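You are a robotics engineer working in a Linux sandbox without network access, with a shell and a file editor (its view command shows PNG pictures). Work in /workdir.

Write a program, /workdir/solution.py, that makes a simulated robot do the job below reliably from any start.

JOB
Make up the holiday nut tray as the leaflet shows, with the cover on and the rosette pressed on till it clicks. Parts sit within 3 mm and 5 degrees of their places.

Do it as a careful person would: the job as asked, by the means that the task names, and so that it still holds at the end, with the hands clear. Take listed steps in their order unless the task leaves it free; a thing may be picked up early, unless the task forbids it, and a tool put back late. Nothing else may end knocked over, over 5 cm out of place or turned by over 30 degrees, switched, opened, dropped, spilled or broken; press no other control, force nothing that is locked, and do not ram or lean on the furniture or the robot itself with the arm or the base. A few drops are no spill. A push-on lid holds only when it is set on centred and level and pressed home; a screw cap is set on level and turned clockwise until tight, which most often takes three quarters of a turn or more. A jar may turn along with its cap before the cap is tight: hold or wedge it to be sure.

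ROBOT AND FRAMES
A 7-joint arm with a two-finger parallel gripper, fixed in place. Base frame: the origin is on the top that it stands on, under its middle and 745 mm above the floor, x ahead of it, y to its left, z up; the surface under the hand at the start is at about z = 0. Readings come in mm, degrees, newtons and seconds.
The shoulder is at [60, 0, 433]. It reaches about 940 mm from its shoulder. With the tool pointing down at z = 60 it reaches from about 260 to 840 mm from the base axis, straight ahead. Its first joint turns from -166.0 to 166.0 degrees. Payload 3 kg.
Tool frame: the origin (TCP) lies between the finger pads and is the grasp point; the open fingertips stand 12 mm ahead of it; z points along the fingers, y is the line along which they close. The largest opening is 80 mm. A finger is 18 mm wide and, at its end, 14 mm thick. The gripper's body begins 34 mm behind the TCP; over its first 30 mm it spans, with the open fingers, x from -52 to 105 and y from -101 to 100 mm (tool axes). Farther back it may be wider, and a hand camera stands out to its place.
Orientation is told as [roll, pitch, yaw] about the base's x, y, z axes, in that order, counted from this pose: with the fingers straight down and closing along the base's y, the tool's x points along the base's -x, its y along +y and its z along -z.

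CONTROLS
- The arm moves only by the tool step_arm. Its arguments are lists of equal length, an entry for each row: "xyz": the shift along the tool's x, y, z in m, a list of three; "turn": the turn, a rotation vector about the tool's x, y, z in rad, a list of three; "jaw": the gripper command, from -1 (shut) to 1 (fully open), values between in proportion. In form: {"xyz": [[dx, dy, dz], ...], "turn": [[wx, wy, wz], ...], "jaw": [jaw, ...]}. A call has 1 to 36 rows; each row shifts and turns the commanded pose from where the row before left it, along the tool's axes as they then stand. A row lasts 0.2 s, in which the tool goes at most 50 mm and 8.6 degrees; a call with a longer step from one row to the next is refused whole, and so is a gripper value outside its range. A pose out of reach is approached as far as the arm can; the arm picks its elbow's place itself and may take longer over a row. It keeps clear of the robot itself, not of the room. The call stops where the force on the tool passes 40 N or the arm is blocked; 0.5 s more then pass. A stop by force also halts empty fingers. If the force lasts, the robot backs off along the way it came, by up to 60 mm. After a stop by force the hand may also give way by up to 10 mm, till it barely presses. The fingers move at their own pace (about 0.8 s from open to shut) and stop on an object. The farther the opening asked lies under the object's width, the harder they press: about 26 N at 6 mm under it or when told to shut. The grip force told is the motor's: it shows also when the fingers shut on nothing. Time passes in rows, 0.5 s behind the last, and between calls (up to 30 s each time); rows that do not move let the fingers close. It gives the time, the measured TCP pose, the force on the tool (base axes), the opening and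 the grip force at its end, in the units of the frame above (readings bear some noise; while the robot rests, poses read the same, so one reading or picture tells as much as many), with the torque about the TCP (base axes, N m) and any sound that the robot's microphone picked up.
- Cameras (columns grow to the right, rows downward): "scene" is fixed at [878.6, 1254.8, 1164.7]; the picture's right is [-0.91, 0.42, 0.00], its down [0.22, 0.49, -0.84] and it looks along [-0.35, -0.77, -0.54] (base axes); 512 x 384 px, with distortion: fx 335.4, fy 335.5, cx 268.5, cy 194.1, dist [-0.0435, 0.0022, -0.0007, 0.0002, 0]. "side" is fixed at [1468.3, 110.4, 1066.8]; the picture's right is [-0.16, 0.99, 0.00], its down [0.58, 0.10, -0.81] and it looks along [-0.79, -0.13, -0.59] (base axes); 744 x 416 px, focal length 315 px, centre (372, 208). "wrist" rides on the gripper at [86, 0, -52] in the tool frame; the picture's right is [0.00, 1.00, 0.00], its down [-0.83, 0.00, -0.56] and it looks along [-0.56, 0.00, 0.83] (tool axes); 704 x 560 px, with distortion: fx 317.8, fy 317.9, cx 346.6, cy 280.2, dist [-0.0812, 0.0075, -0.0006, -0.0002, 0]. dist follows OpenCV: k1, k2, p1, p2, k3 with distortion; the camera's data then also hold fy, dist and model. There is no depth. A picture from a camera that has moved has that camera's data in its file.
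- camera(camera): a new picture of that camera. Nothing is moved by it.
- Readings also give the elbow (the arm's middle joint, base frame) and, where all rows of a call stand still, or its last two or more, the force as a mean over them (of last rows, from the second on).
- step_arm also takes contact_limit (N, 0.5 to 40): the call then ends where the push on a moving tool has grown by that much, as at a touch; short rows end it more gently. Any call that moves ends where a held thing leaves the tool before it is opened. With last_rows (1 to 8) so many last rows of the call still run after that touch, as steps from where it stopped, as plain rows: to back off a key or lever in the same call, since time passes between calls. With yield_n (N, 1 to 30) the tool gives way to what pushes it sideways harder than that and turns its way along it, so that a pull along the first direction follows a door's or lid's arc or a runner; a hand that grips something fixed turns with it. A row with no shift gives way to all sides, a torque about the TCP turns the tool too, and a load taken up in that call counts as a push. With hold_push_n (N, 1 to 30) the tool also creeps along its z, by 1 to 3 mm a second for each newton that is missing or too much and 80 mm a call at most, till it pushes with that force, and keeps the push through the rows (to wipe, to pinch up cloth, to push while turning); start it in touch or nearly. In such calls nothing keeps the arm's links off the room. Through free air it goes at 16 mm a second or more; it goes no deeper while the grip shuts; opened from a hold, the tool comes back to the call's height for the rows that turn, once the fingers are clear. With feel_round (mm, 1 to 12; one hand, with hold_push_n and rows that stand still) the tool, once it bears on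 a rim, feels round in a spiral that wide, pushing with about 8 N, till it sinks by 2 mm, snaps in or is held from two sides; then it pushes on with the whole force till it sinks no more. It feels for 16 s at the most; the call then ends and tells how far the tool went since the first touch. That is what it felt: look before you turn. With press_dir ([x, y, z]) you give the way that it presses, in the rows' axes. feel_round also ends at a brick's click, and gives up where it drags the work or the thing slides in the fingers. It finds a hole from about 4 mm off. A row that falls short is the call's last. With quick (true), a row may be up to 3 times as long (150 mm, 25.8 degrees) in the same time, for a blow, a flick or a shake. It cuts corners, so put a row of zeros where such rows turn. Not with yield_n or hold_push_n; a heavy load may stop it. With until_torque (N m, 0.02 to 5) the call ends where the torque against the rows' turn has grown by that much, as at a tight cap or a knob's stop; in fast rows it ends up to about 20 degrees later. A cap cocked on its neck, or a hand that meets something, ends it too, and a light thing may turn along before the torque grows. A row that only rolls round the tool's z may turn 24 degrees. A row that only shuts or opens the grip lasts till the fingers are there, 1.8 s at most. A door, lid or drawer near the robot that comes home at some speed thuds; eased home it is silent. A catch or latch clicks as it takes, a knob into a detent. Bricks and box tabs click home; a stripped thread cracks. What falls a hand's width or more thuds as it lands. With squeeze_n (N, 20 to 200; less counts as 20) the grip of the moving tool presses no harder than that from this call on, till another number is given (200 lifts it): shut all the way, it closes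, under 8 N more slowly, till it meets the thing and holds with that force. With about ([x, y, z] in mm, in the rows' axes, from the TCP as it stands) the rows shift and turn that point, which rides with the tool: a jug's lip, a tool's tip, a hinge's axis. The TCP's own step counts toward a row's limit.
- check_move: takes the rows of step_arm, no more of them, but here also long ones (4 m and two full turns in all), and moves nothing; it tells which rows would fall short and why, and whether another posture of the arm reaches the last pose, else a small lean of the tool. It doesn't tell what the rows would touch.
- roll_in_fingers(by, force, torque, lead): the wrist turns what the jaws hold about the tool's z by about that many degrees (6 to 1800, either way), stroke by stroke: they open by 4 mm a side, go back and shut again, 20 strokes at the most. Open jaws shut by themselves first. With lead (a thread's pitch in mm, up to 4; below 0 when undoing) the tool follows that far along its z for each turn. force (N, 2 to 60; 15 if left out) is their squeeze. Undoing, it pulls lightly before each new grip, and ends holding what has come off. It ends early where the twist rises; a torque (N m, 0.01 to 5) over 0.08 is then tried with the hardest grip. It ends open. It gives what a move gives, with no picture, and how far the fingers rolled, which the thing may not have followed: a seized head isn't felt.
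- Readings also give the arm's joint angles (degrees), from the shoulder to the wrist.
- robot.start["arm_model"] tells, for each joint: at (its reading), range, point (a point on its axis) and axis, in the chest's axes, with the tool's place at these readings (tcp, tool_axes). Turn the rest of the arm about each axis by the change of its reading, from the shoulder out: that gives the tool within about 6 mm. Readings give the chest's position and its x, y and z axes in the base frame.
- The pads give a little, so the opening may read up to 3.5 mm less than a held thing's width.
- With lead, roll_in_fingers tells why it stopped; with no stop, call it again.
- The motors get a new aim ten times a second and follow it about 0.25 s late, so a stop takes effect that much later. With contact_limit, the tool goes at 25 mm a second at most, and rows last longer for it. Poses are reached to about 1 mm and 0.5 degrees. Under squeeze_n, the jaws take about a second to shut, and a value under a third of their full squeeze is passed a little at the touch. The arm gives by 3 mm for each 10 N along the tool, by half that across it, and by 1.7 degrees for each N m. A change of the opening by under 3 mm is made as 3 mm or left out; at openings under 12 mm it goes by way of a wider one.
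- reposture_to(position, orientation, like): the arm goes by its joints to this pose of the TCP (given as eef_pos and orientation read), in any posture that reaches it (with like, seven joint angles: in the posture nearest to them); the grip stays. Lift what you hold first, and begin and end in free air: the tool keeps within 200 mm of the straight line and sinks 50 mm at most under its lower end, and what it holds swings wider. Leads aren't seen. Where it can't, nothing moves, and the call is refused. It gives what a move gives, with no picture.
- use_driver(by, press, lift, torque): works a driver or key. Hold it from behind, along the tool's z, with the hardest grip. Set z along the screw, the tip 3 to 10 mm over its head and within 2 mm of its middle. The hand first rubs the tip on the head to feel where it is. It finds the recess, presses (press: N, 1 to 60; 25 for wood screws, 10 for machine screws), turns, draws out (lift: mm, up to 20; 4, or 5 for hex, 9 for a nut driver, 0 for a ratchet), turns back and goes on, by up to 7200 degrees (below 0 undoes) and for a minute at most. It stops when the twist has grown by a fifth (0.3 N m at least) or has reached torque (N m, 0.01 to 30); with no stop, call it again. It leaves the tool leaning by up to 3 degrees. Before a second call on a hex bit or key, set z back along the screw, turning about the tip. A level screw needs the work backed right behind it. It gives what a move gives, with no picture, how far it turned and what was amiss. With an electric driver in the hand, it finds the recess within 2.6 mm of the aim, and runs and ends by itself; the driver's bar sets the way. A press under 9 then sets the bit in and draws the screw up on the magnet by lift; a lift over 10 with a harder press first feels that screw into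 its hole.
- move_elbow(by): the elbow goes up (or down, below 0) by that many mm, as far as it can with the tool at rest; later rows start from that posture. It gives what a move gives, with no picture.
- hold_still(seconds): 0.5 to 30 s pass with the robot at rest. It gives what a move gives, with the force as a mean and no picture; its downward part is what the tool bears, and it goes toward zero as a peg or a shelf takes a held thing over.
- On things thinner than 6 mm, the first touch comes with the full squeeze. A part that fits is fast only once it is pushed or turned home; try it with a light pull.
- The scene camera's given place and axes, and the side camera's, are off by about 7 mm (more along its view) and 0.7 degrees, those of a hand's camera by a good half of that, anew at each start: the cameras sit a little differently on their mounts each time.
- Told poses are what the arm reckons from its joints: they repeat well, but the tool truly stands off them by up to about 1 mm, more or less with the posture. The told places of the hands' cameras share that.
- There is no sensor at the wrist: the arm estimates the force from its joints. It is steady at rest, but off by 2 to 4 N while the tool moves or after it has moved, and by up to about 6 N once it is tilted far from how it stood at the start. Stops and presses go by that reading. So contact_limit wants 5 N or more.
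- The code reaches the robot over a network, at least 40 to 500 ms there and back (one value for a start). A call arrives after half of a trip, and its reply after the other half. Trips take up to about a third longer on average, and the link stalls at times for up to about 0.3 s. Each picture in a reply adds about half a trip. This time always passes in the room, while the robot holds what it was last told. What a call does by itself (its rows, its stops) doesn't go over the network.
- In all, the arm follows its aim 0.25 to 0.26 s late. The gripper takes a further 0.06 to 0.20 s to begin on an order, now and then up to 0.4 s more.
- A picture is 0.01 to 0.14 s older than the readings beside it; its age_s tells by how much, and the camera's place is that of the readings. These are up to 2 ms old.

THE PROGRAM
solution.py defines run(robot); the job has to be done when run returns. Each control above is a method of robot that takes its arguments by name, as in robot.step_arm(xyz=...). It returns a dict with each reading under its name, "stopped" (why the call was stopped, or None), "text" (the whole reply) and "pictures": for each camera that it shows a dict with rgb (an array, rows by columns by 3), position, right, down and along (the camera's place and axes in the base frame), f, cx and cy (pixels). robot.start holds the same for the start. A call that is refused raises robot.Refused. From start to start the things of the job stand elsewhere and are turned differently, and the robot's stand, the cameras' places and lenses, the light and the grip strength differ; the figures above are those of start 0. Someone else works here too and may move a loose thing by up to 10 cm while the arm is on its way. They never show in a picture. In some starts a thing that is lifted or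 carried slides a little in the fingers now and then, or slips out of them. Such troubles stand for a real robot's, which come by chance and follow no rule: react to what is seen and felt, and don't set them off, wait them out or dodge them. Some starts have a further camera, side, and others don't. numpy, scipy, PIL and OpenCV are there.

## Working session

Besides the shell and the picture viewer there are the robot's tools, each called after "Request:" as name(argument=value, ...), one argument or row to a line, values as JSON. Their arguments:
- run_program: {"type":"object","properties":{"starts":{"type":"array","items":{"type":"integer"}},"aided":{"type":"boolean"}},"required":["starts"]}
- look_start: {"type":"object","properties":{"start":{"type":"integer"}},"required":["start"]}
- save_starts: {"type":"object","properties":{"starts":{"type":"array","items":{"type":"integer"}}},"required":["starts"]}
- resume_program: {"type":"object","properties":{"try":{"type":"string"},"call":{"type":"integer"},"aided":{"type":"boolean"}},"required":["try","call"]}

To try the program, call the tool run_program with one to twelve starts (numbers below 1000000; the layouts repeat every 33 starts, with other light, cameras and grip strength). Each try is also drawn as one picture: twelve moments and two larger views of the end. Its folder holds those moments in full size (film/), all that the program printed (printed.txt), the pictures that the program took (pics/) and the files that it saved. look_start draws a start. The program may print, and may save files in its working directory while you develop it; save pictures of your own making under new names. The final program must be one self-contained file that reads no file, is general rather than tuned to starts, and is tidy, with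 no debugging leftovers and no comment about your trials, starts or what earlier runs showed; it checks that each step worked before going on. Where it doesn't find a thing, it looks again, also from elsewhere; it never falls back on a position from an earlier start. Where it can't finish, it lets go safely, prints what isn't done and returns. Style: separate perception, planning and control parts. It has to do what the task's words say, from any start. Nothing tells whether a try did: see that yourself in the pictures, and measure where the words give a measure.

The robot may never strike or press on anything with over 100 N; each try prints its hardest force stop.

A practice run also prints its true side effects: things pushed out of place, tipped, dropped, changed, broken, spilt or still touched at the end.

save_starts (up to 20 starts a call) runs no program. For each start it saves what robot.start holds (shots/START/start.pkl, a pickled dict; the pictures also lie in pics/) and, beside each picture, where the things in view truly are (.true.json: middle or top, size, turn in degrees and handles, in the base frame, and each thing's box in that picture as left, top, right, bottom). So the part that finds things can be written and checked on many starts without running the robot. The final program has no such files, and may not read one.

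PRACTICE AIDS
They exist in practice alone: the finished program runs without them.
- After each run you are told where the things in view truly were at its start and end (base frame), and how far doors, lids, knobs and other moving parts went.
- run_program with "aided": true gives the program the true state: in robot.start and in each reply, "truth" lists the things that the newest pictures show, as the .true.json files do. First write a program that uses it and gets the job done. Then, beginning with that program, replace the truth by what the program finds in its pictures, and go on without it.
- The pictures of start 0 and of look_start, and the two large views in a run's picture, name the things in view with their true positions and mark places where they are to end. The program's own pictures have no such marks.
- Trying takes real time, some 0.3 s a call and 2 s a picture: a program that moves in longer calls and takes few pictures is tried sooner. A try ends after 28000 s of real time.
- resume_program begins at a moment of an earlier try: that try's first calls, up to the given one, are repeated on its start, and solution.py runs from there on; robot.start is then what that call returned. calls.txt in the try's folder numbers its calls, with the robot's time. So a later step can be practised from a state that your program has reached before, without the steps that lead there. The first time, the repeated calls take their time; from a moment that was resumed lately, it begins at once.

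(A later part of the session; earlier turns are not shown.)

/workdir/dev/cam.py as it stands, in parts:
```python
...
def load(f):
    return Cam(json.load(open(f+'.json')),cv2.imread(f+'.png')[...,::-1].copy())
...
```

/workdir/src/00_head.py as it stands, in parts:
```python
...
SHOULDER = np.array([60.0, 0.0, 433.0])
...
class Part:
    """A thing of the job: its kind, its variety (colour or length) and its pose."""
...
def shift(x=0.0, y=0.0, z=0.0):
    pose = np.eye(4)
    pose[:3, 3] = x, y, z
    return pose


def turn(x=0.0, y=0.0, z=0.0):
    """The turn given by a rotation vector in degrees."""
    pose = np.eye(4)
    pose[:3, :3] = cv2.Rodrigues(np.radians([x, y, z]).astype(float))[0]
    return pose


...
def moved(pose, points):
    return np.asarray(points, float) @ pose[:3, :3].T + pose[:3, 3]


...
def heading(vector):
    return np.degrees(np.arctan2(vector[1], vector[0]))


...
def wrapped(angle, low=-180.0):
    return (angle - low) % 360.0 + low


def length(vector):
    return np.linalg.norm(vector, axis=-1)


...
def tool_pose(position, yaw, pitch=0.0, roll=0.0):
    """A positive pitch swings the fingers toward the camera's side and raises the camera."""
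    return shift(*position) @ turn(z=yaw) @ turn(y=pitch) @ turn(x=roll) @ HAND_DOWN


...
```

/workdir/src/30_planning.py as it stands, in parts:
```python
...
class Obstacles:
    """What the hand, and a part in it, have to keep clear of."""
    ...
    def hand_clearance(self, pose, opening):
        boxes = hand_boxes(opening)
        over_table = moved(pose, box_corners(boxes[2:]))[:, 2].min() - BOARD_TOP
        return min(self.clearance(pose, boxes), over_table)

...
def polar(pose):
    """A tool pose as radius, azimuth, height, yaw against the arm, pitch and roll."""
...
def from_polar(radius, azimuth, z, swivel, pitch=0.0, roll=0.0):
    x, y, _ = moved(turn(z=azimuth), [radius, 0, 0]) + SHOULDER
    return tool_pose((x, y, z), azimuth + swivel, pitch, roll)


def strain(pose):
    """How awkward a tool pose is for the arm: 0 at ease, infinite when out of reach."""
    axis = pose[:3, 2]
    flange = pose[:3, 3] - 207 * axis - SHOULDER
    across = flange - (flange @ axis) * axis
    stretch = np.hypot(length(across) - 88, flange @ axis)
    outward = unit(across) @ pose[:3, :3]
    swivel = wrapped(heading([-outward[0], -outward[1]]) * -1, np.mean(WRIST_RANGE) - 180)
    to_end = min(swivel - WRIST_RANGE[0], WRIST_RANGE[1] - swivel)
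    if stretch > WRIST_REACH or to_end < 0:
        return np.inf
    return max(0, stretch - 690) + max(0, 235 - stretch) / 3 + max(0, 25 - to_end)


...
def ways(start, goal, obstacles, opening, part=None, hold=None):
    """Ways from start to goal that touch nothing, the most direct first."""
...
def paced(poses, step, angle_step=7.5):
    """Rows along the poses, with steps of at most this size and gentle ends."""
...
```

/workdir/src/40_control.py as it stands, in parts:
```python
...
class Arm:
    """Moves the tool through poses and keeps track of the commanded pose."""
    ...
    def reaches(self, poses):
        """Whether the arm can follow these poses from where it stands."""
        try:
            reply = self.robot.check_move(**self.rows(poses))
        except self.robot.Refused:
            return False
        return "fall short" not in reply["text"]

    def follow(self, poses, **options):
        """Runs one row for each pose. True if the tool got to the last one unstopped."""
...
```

View /workdir/shots/3/pics/000_wrist.png

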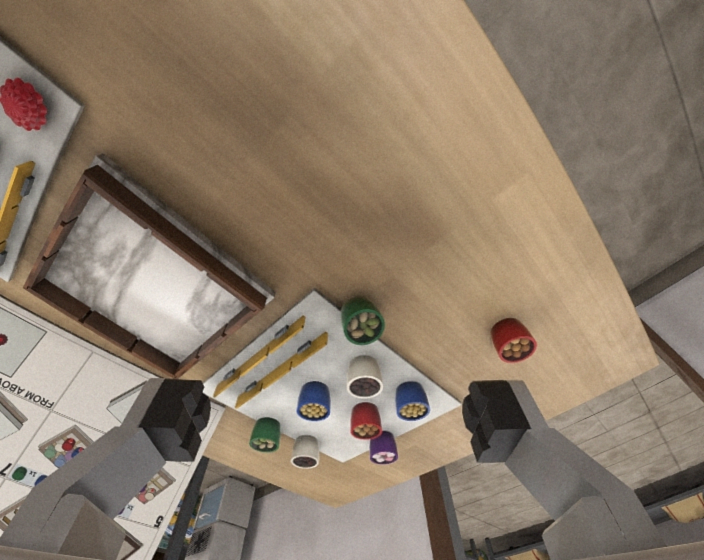

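View /workdir/shots/3/pics/000_scene.png

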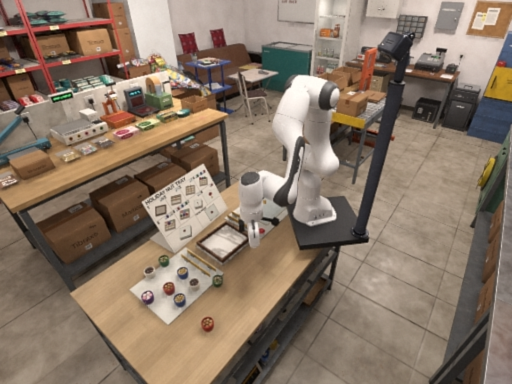

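```bash
cd /workdir && ls runs/006_start6/pics | grep png | tr '\n' ' '; cat dev/mont.py; cat runs/006_start6/pics/$(ls runs/006_start6/pics | grep wrist.json | sed -n 5p)
```

```text
000_scene.png 000_side.png 000_wrist.png 002_scene.png 004_scene.png 006_scene.png 008_wrist.png 010_wrist.png 013_wrist.png 015_wrist.png 018_wrist.png 020_wrist.png 023_wrist.png 028_wrist.png 032_wrist.png 034_wrist.png 036_wrist.png 039_wrist.png 041_wrist.png 044_wrist.png 046_wrist.png 049_wrist.png 054_wrist.png 058_wrist.png 060_wrist.png 062_wrist.png 065_wrist.png 067_wrist.png 069_wrist.png 071_wrist.png 075_wrist.png 080_wrist.png 083_wrist.png 085_wrist.png 088_wrist.png 090_wrist.png 092_wrist.png 094_wrist.png 097_wrist.png 100_wrist.png 105_wrist.png 108_wrist.png 111_wrist.png 113_wrist.png 115_wrist.png 118_wrist.png 120_wrist.png 122_wrist.png 127_wrist.png 129_wrist.png 132_wrist.png 134_wrist.png 136_wrist.png 139_wrist.png 141_wrist.png 145_wrist.png 148_wrist.png 150_wrist.png 152_wrist.png 154_wrist.png 157_wrist.png 159_wrist.png 163_wrist.png 167_wrist.png 169_wrist.png 171_wrist.png 173_wrist.png 177_wrist.png 179_wrist.png 181_wrist.png 185_wrist.png 188_wrist.png 190_wrist.png 193_wrist.png 195_wrist.png 198_wrist.png 200_wrist.png 202_wrist.png 206_wrist.png 208_wrist.png import sys,cv2,numpy as np
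out=sys.argv[1]; cols=int(sys.argv[2]); sc=float(sys.argv[3]); rot=int(sys.argv[4])
ims=[]
for f in sys.argv[5:]:
    im=cv2.imread(f)
    if rot: im=im[::-1,::-1].copy()
    im=cv2.resize(im,None,fx=sc,fy=sc,interpolation=cv2.INTER_CUBIC if sc>1 else cv2.INTER_AREA)
    cv2.putText(im,f.split('/')[-1][:-4],(4,14),0,0.5,(255,255,0),1)
    ims.append(im)
h=max(i.shape[0] for i in ims); w=max(i.shape[1] for i in ims)
ims=[cv2.copyMakeBorder(i,0,h-i.shape[0],0,w-i.shape[1],0) for i in ims]
while len(ims)%cols: ims.append(ims[0]*0)
cv2.imwrite(out,np.vstack([np.hstack(ims[i:i+cols]) for i in range(0,len(ims),cols)]))
{"position": [543.7, 219.8, 143.4], "right": [0.71, 0.7042, 0.0], "down": [0.5839, -0.5886, 0.5592], "along": [0.3938, -0.397, -0.8291], "f": 317.8, "cx": 346.6, "cy": 280.2, "fy": 317.9, "dist": [-0.0812, 0.0075, -0.0006, -0.0002, 0], "model": "radial", "age_s": 0.024}
```

```bash
cd /workdir && P=runs/006_start6/pics; python3 dev/mont.py pics/m1.png 3 0.72 0 $P/008_wrist.png $P/015_wrist.png $P/018_wrist.png $P/067_wrist.png $P/069_wrist.png $P/111_wrist.png $P/120_wrist.png $P/139_wrist.png $P/167_wrist.png; python3 dev/mont.py pics/m2.png 3 0.72 0 $P/171_wrist.png $P/177_wrist.png $P/179_wrist.png $P/185_wrist.png $P/188_wrist.png $P/190_wrist.png $P/198_wrist.png $P/200_wrist.png $P/208_wrist.png
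```

```text
(no output)
```

View /workdir/pics/m1.png

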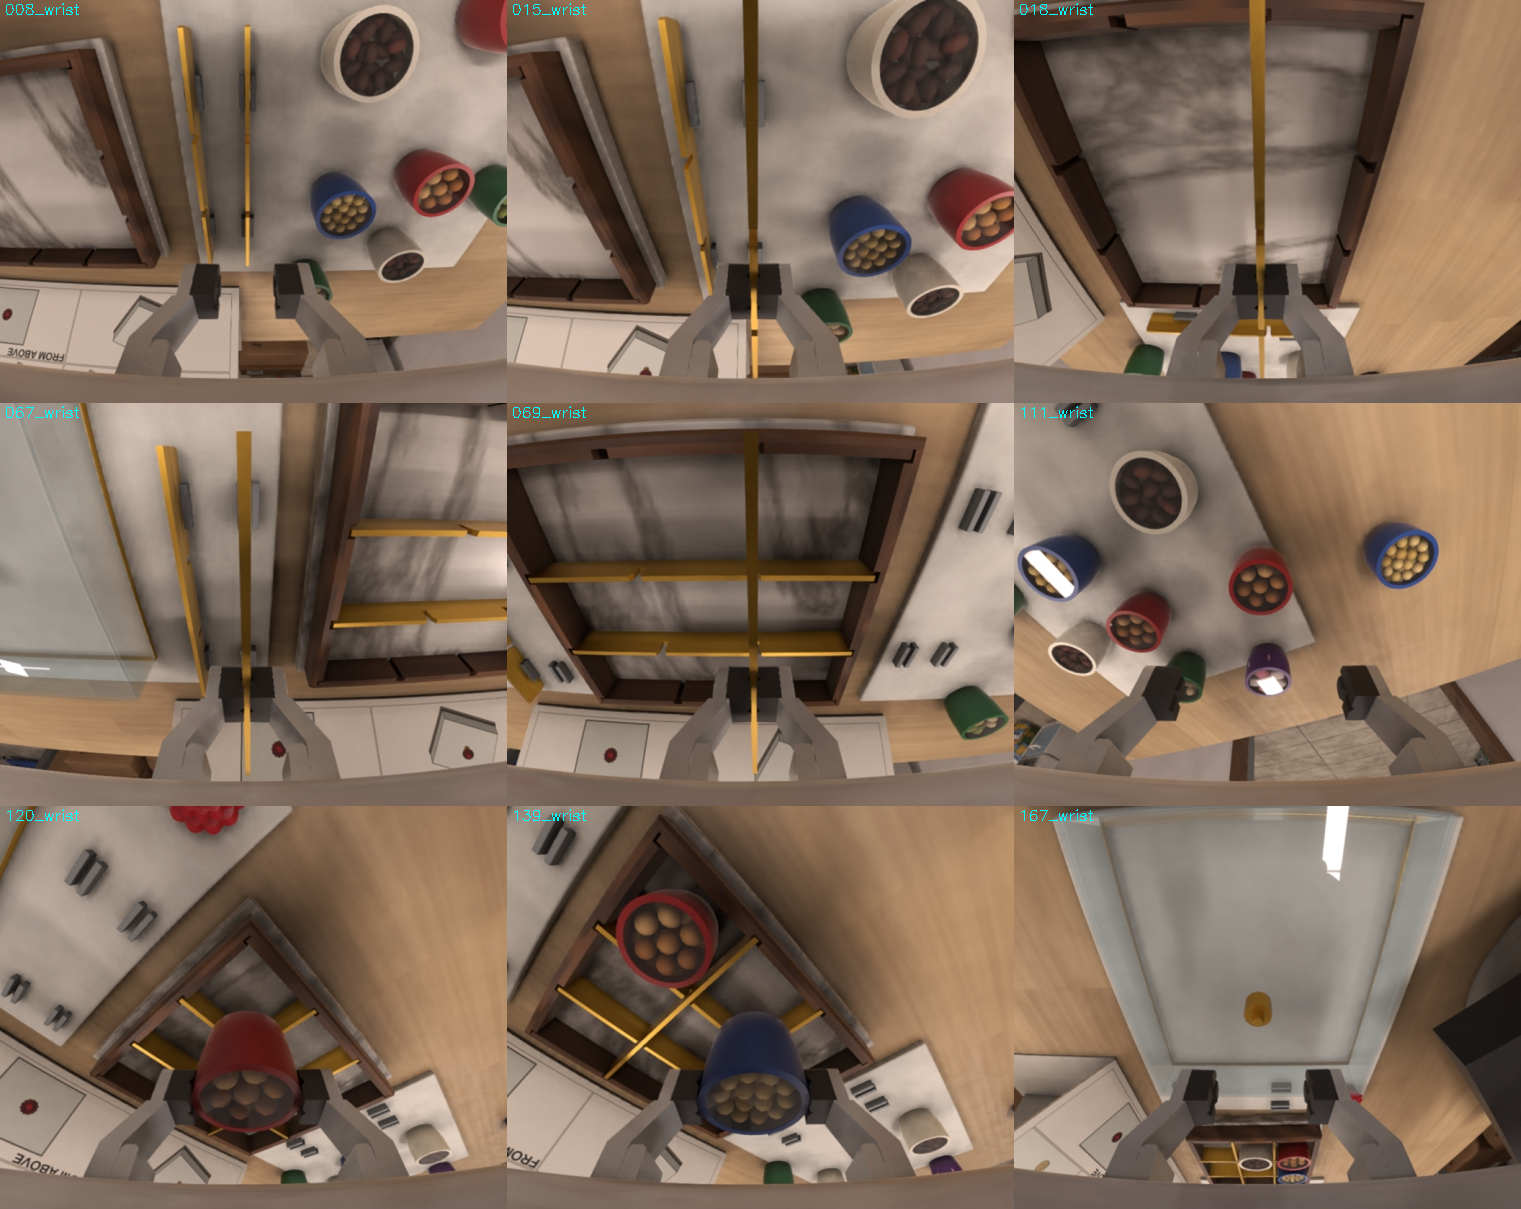

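View /workdir/pics/m2.png

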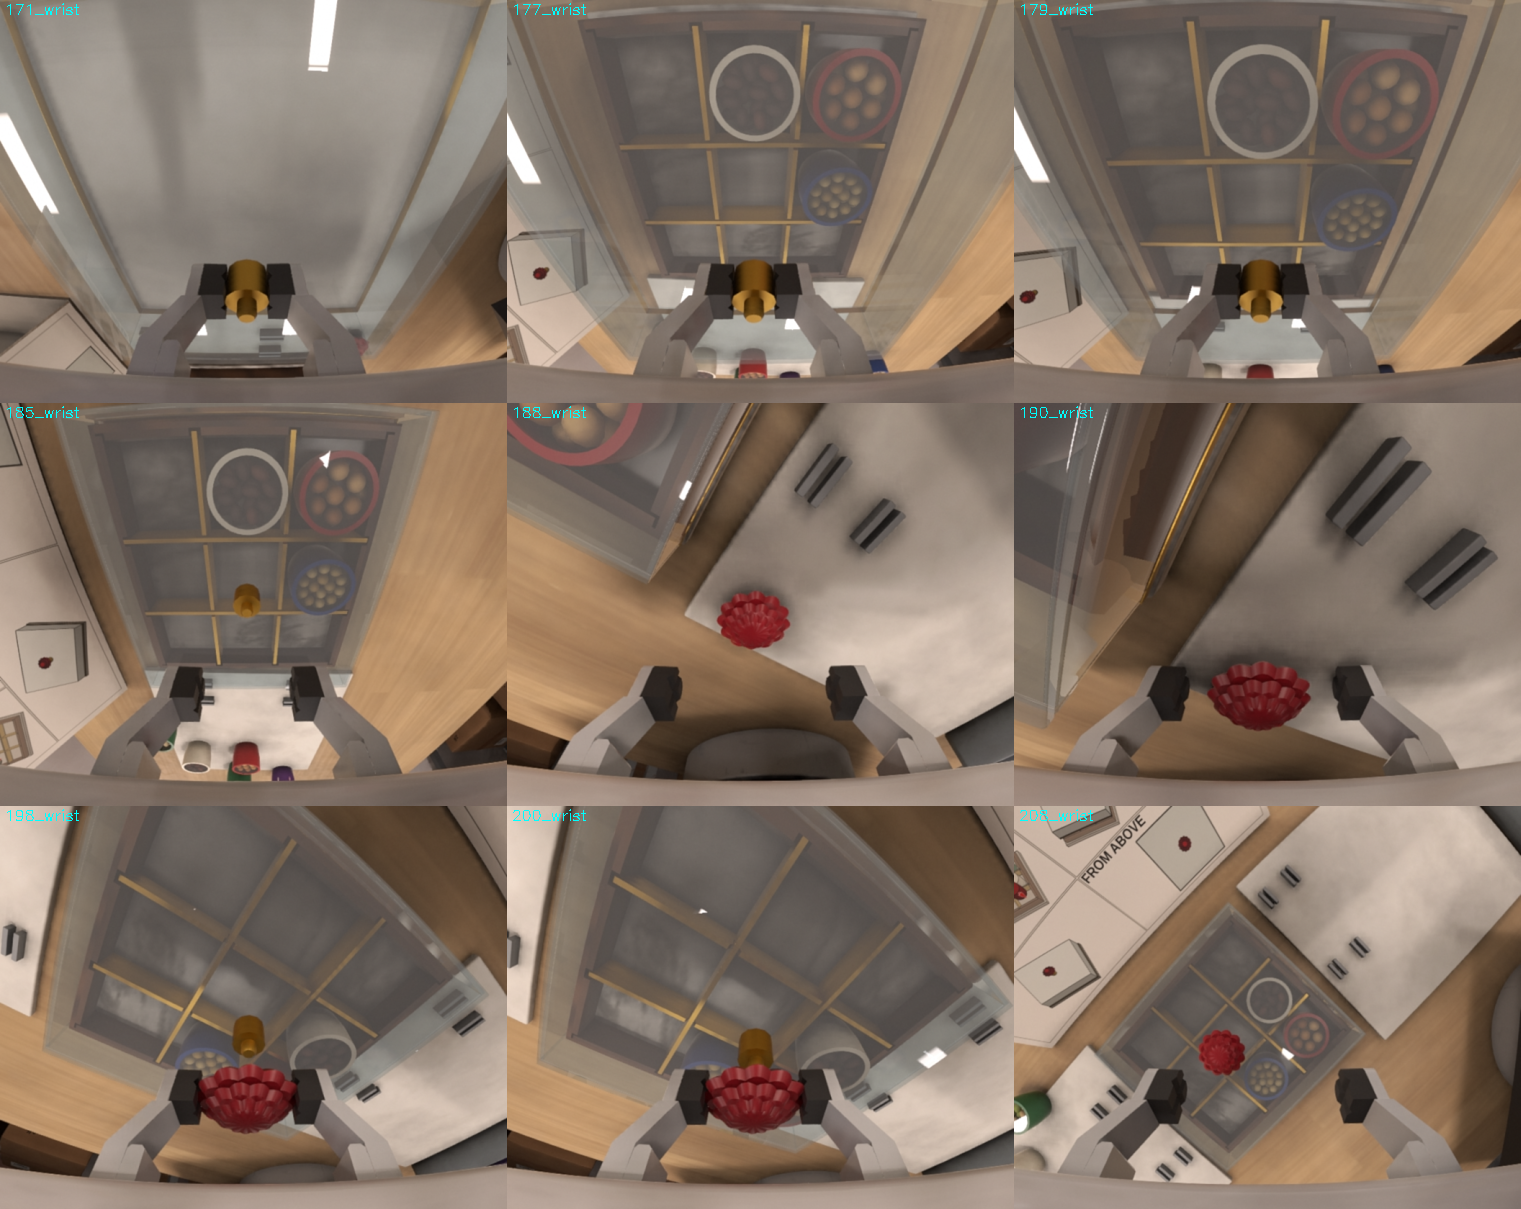

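```bash
cd /workdir && sed -i 's/heading(\[-outward\[0\], -outward\[1\]\]) \* -1/heading(-outward)/' src/30_planning.py && cat > dev/build.py <<'EOF'
"""python3 dev/build.py [extra files...]: concatenates src/*.py (or the named files) into solution.py"""
import sys,glob
files=sys.argv[1:] or sorted(glob.glob('src/*.py'))
open('solution.py','w').write('\n\n'.join(open(f).read() for f in files))
print(files, len(open('solution.py').read().splitlines()),'lines')
EOF
cat > dev/collect.py <<'EOF'
import pickle
CAMERA_MOUNT = shift(86, 0, -52.5) @ np.array([[0,-.8281,-.5605,0],[1,0,0,0],[0,-.5605,.8281,0],[0,0,0,1.]])
def view_pose(target, distance, yaw, pitch, above=6.0):
    pose = tool_pose((0,0,0), yaw, pitch)
    spot = moved(pose @ CAMERA_MOUNT @ turn(x=above), [0,0,distance])
    return shift(*(np.asarray(target)-spot)) @ pose
class Sc: pass
COL={'hazelnut':'red','chickpea':'blue','pistachio':'green','raisin':'white','turkish':'purple'}
def truth_parts(T):
    parts=[]
    for t in T:
        n=t['name']; k=n.split()[-1]
        v=COL[n.split()[0]] if k=='cup' else n.split()[0] if k=='divider' else ''
        p=Part(k,v,np.eye(4)); c=t['centre']; p.pose=shift(c[0],c[1],c[2]-p.height/2)@turn(z=t['yaw']); p.tilt=t['tilt']; parts.append(p)
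    return parts
def run(robot):
    arm=Arm(robot); sc=Sc(); log=[]
    seen={(t['name'],tuple(t['centre'])):t for t in robot.start['truth']}
    def shot(tag):
        r=robot.camera(camera='wrist'); p=r['pictures']['wrist']
        for t in r.get('truth',[]): seen[(t['name'],tuple(t['centre']))]=t
        log.append(dict(tag=tag,pic={k:v for k,v in p.items() if k!='rgb'},pose=arm.pose,gap=arm.gap,truth=r.get('truth'),q=arm.state['joint angles']))
    def update():
        sc.parts=truth_parts(seen.values())
        L=[p for p in sc.parts if p.variety=='long']; S=[p for p in sc.parts if p.variety=='short']
        o=np.mean([p.middle for p in L],0); v=L[0].pose[:3,0]; u=np.array([v[1],-v[0],0]); o[2]=0
        sc.leaflet=shift(*(o+185*u+172*v))@turn(z=heading(u))@turn(x=60)
    def travel(goal):
        if strain(goal)==np.inf: return False
        ob=Obstacles(sc)
        if ob.hand_clearance(goal,arm.opening)<12: return False
        for poses in itertools.islice(ways(arm.aim,goal,ob,arm.opening),2):
            k=len(poses)//30+1
            if arm.reaches(poses[::-k][::-1]):
                ok=arm.follow(paced(poses,45)+[goal])
                if not ok: print('short',arm.state['stopped'])
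                return True
        print('no way',np.round(polar(goal)))
        return False
    update()
    for i,az in enumerate(range(75,-101,-25)):
        g=from_polar(390,az,400,0,12) if i%2==0 else from_polar(570,az,400,0,8)
        if travel(g): shot('survey')
    update()
    get=lambda k,v=None:[p for p in sc.parts if p.kind==k and v in(None,p.variety)]
    az=lambda p:heading(p.middle-SHOULDER)
    tr=get('tray')[0]
    for sw,pt in((-70,15),(15,5),(100,20),(185,10)):
        if travel(view_pose(tr.middle,290,az(tr)+sw,pt)): shot('tray')
    def pre(p,tag,z,off,yaws,pitches=(0,20,35),op=80):
        arm.opening=op
        for pt in pitches:
            for y in yaws:
                g=tool_pose(moved(p.pose,[0,0,z]),y,pt)
                if strain(g)<np.inf and travel(g@shift(z=-off)): shot(tag); return
    for v in('long','short'):
        d=get('divider',v)[0]; y=heading(d.pose[:3,0]); pre(d,'div',22,110,[y+180,y],op=24)
    cups=sorted(get('cup'),key=lambda c:-c.tilt-10*(c.variety in('white','purple'))-length(c.middle)/300)[:5]
    for c in cups: pre(c,'cup',37,85,[az(c)+180,az(c)+150,az(c)])
    c=get('cover')[0]; y=heading(c.pose[:3,0])
    arm.opening=80
    for sw in(170,100):
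        if travel(view_pose(c.middle,290,az(c)+sw,15)): shot('coverfar')
    pre(c,'cover',58,85,sorted([y+k*90 for k in range(4)],key=lambda a:abs(wrapped(a-az(c)-150))),op=44)
    r=get('rosette')[0]
    pre(r,'ros',13,85,[az(r)+170,az(r)+140])
    pre(r,'ros',13,110,[az(r)+90,az(r)+110,az(r)+60],pitches=(0,-15))
    pickle.dump(dict(log=log,truth=list(seen.values()),leaflet=sc.leaflet),open('log.pkl','wb'))
    print(len(log),[l['tag'] for l in log])
EOF
python3 dev/build.py src/00_head.py src/30_planning.py src/40_control.py dev/collect.py && python3 -c "
from solution import *
for s in (-130,-100,0,90,180,200,220): print(s,strain(from_polar(500,20,60,s)))
print(np.round(view_pose([500,0,0],290,0,15),2))
"
```

```text
['src/00_head.py', 'src/30_planning.py', 'src/40_control.py', 'dev/collect.py'] 486 lines
-130 inf
-100 13.0
0 0.0
90 0.0
180 3.0
200 23.0
220 inf
[[-9.7000e-01  0.0000e+00 -2.6000e-01  5.0379e+02]
 [ 0.0000e+00  1.0000e+00  0.0000e+00  0.0000e+00]
 [ 2.6000e-01  0.0000e+00 -9.7000e-01  2.0948e+02]
 [ 0.0000e+00  0.0000e+00  0.0000e+00  1.0000e+00]]
```

Request:
run_program(
  starts=[1,19],
  aided=true,
)

```text
start 1: the program ran to its end; ended at 104 s after 75 calls; force stops 0; side effects: none; picture: runs/007_start1/film.png
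truly, at the start (base frame, mm): marble tray middle [387.0, -271.0, 18.0], turned 180.0 degrees; long divider middle [590.0, -266.0, 19.0], turned -90.0 degrees; short divider middle [238.0, -301.0, 19.0], turned -90.0 degrees; long divider middle [552.0, -266.0, 19.0], turned -90.0 degrees; short divider middle [200.0, -301.0, 19.0], turned -90.0 degrees; hazelnut cup middle [740.0, -266.0, 27.0], turned 180.0 degrees; chickpea cup middle [793.0, -31.0, 19.0], turned -85.0 degrees; pistachio cup middle [675.0, -368.0, 27.0], turned -92.0 degrees; raisin cup middle [660.0, -181.0, 27.0], turned 180.0 degrees; turkish delight cup middle [820.0, -351.0, 27.0], turned 180.0 degrees; raisin cup middle [748.0, -396.0, 27.0], turned -135.0 degrees; pistachio cup middle [835.0, -262.0, 27.0], turned -79.0 degrees; chickpea cup middle [660.0, -266.0, 27.0], turned 180.0 degrees; hazelnut cup middle [740.0, -181.0, 27.0], turned 180.0 degrees; tray cover middle [50.0, -266.0, 42.0], turned 180.0 degrees; rosette middle [221.0, -132.0, 19.0], turned 27.0 degrees
truly, at the end (base frame, mm): marble tray middle [387.0, -271.0, 18.0], turned 180.0 degrees; long divider middle [590.0, -266.0, 19.0], turned -90.0 degrees; short divider middle [238.0, -301.0, 19.0], turned -90.0 degrees; long divider middle [552.0, -266.0, 19.0], turned -90.0 degrees; short divider middle [200.0, -301.0, 19.0], turned -90.0 degrees; hazelnut cup middle [740.0, -266.0, 27.0], turned 180.0 degrees; chickpea cup middle [793.0, -31.0, 19.0], turned -85.0 degrees; pistachio cup middle [675.0, -368.0, 27.0], turned -92.0 degrees; raisin cup middle [660.0, -181.0, 27.0], turned 180.0 degrees; turkish delight cup middle [820.0, -351.0, 27.0], turned 180.0 degrees; raisin cup middle [748.0, -396.0, 27.0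], turned -135.0 degrees; pistachio cup middle [835.0, -262.0, 27.0], turned -79.0 degrees; chickpea cup middle [660.0, -266.0, 27.0], turned 180.0 degrees; hazelnut cup middle [740.0, -181.0, 27.0], turned 180.0 degrees; tray cover middle [50.0, -266.0, 42.0], turned 180.0 degrees; rosette middle [221.0, -132.0, 19.0], turned 27.0 degrees
no way [262. -92. 251. 170.  15.   0.]
no way [266. -92. 152. 182.   0.   0.]
no way [208. -39. 106. 170.   0.   0.]
23 ['survey', 'survey', 'survey', 'survey', 'survey', 'survey', 'survey', 'survey', 'tray', 'tray', 'tray', 'tray', 'div', 'div', 'cup', 'cup', 'cup', 'cup', 'cup', 'coverfar', 'cover', 'ros', 'ros']

start 19: the program crashed; ended at 0 s after 0 calls; force stops 0; side effects: none; picture: runs/007_start19/film.png
truly, at the start (base frame, mm): marble tray middle [253.0, -174.0, 18.0], turned -134.0 degrees; long divider middle [393.0, -54.0, 19.0], turned -45.0 degrees; short divider middle [169.0, -327.0, 19.0], turned -45.0 degrees; long divider middle [366.0, -81.0, 19.0], turned -45.0 degrees; short divider middle [142.0, -354.0, 19.0], turned -45.0 degrees; hazelnut cup middle [499.0, 52.0, 27.0], turned -135.0 degrees; chickpea cup middle [460.0, 193.0, 27.0], turned 151.0 degrees; pistachio cup middle [489.0, -81.0, 27.0], turned 121.0 degrees; raisin cup middle [359.0, 45.0, 27.0], turned -61.0 degrees; turkish delight cup middle [634.0, 60.0, 27.0], turned -148.0 degrees; raisin cup middle [569.0, 26.0, 27.0], turned -62.0 degrees; pistachio cup middle [536.0, 143.0, 27.0], turned 96.0 degrees; chickpea cup middle [445.0, 11.0, 27.0], turned 132.0 degrees; hazelnut cup middle [345.0, 200.0, 19.0], turned 91.0 degrees; tray cover middle [11.0, -436.0, 42.0], turned -135.0 degrees; leaflet middle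 [401.0, -408.0, 133.0], turned -130.0 degrees
truly, at the end (base frame, mm): marble tray middle [253.0, -174.0, 18.0], turned -134.0 degrees; long divider middle [393.0, -54.0, 19.0], turned -45.0 degrees; short divider middle [169.0, -327.0, 19.0], turned -45.0 degrees; long divider middle [366.0, -81.0, 19.0], turned -45.0 degrees; short divider middle [142.0, -354.0, 19.0], turned -45.0 degrees; hazelnut cup middle [499.0, 52.0, 27.0], turned -135.0 degrees; chickpea cup middle [460.0, 193.0, 27.0], turned 151.0 degrees; pistachio cup middle [489.0, -81.0, 27.0], turned 121.0 degrees; raisin cup middle [359.0, 45.0, 27.0], turned -61.0 degrees; turkish delight cup middle [634.0, 60.0, 27.0], turned -148.0 degrees; raisin cup middle [569.0, 26.0, 27.0], turned -62.0 degrees; pistachio cup middle [536.0, 143.0, 27.0], turned 96.0 degrees; chickpea cup middle [445.0, 11.0, 27.0], turned 132.0 degrees; hazelnut cup middle [345.0, 200.0, 19.0], turned 91.0 degrees; tray cover middle [11.0, -436.0, 42.0], turned -135.0 degrees; leaflet middle [401.0, -408.0, 133.0], turned -130.0 degrees
Traceback (most recent call last):
  File "solution.py", line 457, in run
    update()
    ~~~~~~^^
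  File "solution.py", line 441, in update
    sc.parts=truth_parts(seen.values())
             ~~~~~~~~~~~^^^^^^^^^^^^^^^
  File "solution.py", line 431, in truth_parts
    p=Part(k,v,np.eye(4)); c=t['centre']; p.pose=shift(c[0],c[1],c[2]-p.height/2)@turn(z=t['yaw']); p.tilt=t['tilt']; parts.append(p)
                                                                      ^^^^^^^^
  File "solution.py", line 58, in height
    return {"tray": TRAY_TOP, "divider": DIVIDER_HEIGHT, "cup": CUP_HEIGHT,
           ~~~~~~~~~~~~~~~~~~~~~~~~~~~~~~~~~~~~~~~~~~~~~~~~~~~~~~~~~~~~~~~~
KeyError: 'leaflet'
```

```bash
cd /workdir && ls runs/007_start1 runs/007_start1/pics | head -20; python3 - <<'EOF'
import pickle,json
d=pickle.load(open('runs/007_start1/log.pkl','rb'))
print(set(t['name'] for l in d['log'] for t in l['truth']))
print([len(l['truth']) for l in d['log']])
for c in ('scene','side','wrist'):
    try: print([t for t in json.load(open(f'shots/19/pics/000_{c}.true.json'))['things'] if t['name']=='leaflet'])
    except Exception as e: print(e)
EOF
python3 dev/mont.py pics/m1.png 4 0.56 1 $(ls runs/007_start1/pics/*wrist.png | sed -n 2,13p)
```

```text
runs/007_start1:
calls.txt
film
film.png
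log.pkl
pics
printed.txt
solution.py

runs/007_start1/pics:
000_scene.json
000_scene.png
000_side.json
000_side.png
000_wrist.json
000_wrist.png
003_wrist.json
003_wrist.png
007_wrist.json
007_wrist.png
{'marble tray', 'long divider', 'pistachio cup', 'tray cover', 'turkish delight cup', 'raisin cup', 'short divider', 'rosette', 'hazelnut cup', 'chickpea cup'}
[16, 16, 16, 16, 16, 16, 16, 16, 16, 16, 16, 16, 16, 16, 16, 16, 16, 16, 16, 16, 16, 16, 16]
[{'name': 'leaflet', 'centre': [401.0, -408.0, 133.0], 'size': [420.0, 193.0, 265.0], 'yaw': -130.0, 'tilt': 0, 'foot_top_z': [0.0, 265.0], 'box': [150, 211, 217, 281]}]
[{'name': 'leaflet', 'centre': [401.0, -408.0, 133.0], 'size': [420.0, 193.0, 265.0], 'yaw': -130.0, 'tilt': 0, 'foot_top_z': [0.0, 265.0], 'box': [314, 234, 369, 329]}]
[{'name': 'leaflet', 'centre': [401.0, -408.0, 133.0], 'size': [420.0, 193.0, 265.0], 'yaw': -130.0, 'tilt': 0, 'foot_top_z': [0.0, 265.0], 'box': [-23, -39, 425, 520]}]
```

View /workdir/pics/m1.png

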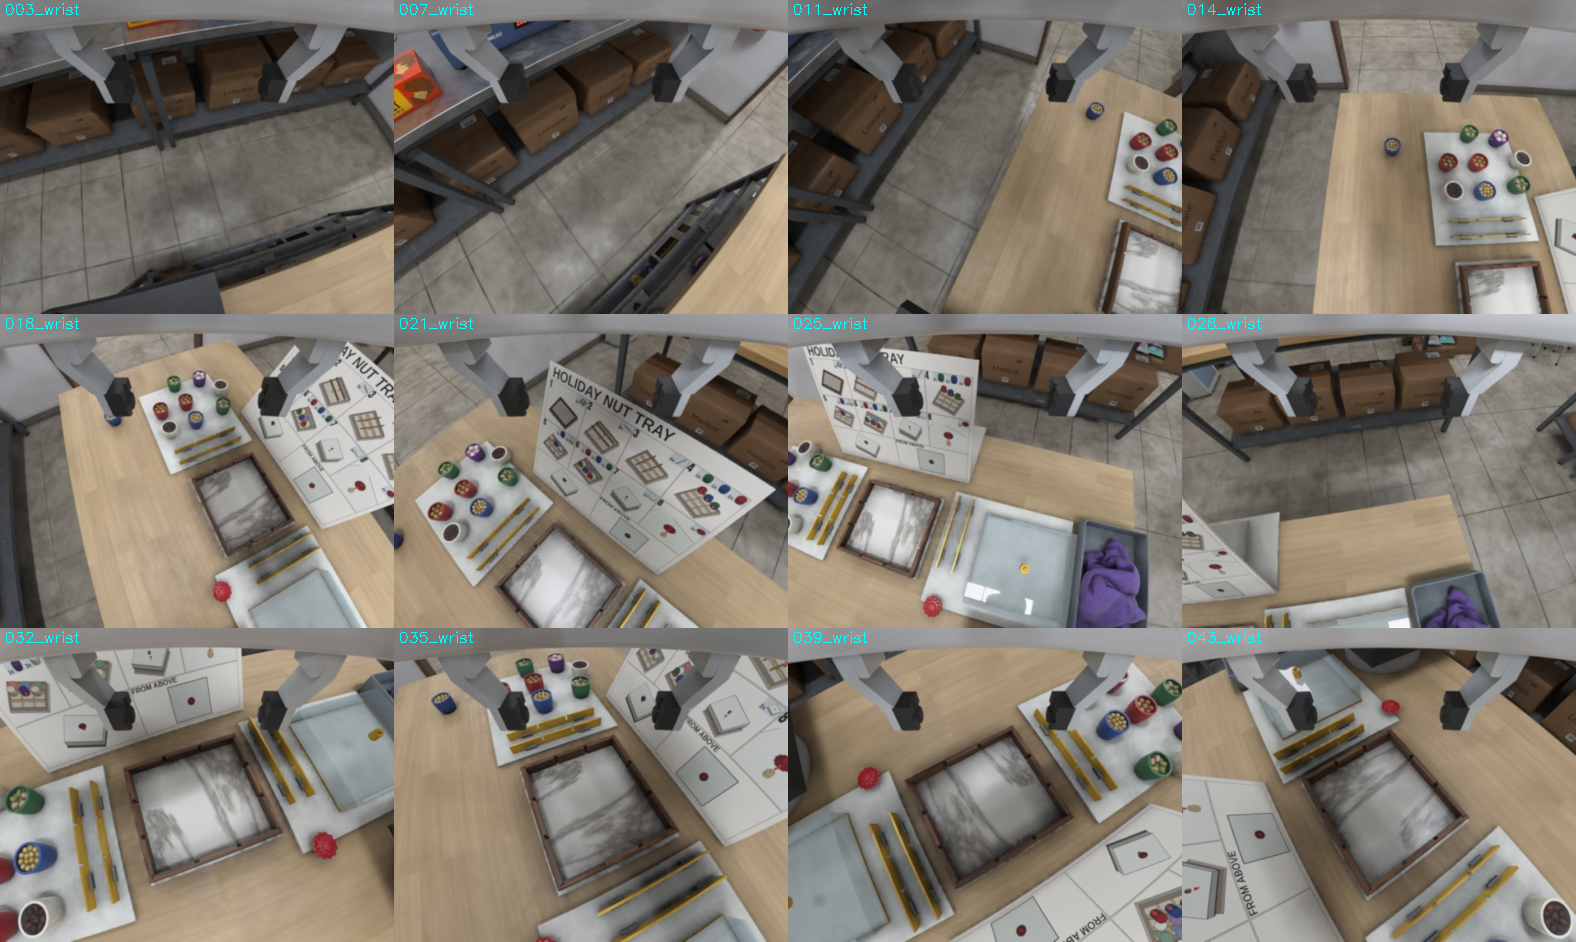

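```bash
cd /workdir && python3 - <<'EOF'
s=open('dev/collect.py').read()
s=s.replace("        n=t['name']; k=n.split()[-1]\n","        n=t['name']; k=n.split()[-1]\n        if k not in ('tray','divider','cup','cover','rosette'): continue\n")
s=s.replace("sc.leaflet=shift(*(o+185*u+172*v))","sc.leaflet=shift(*(o+200*u+160*v))")
s=s.replace("    r=get('rosette')[0]\n","    pickle.dump(dict(log=log,truth=list(seen.values()),leaflet=sc.leaflet),open('log.pkl','wb'))\n    r=get('rosette')[0]\n")
s=s.replace("        print('no way',np.round(polar(goal)))\n","")
s=s.replace("print(len(log),[l['tag'] for l in log])","print(len(log))")
open('dev/collect.py','w').write(s)
EOF
python3 dev/build.py src/00_head.py src/30_planning.py src/40_control.py dev/collect.py
```

```text
['src/00_head.py', 'src/30_planning.py', 'src/40_control.py', 'dev/collect.py'] 487 lines
```

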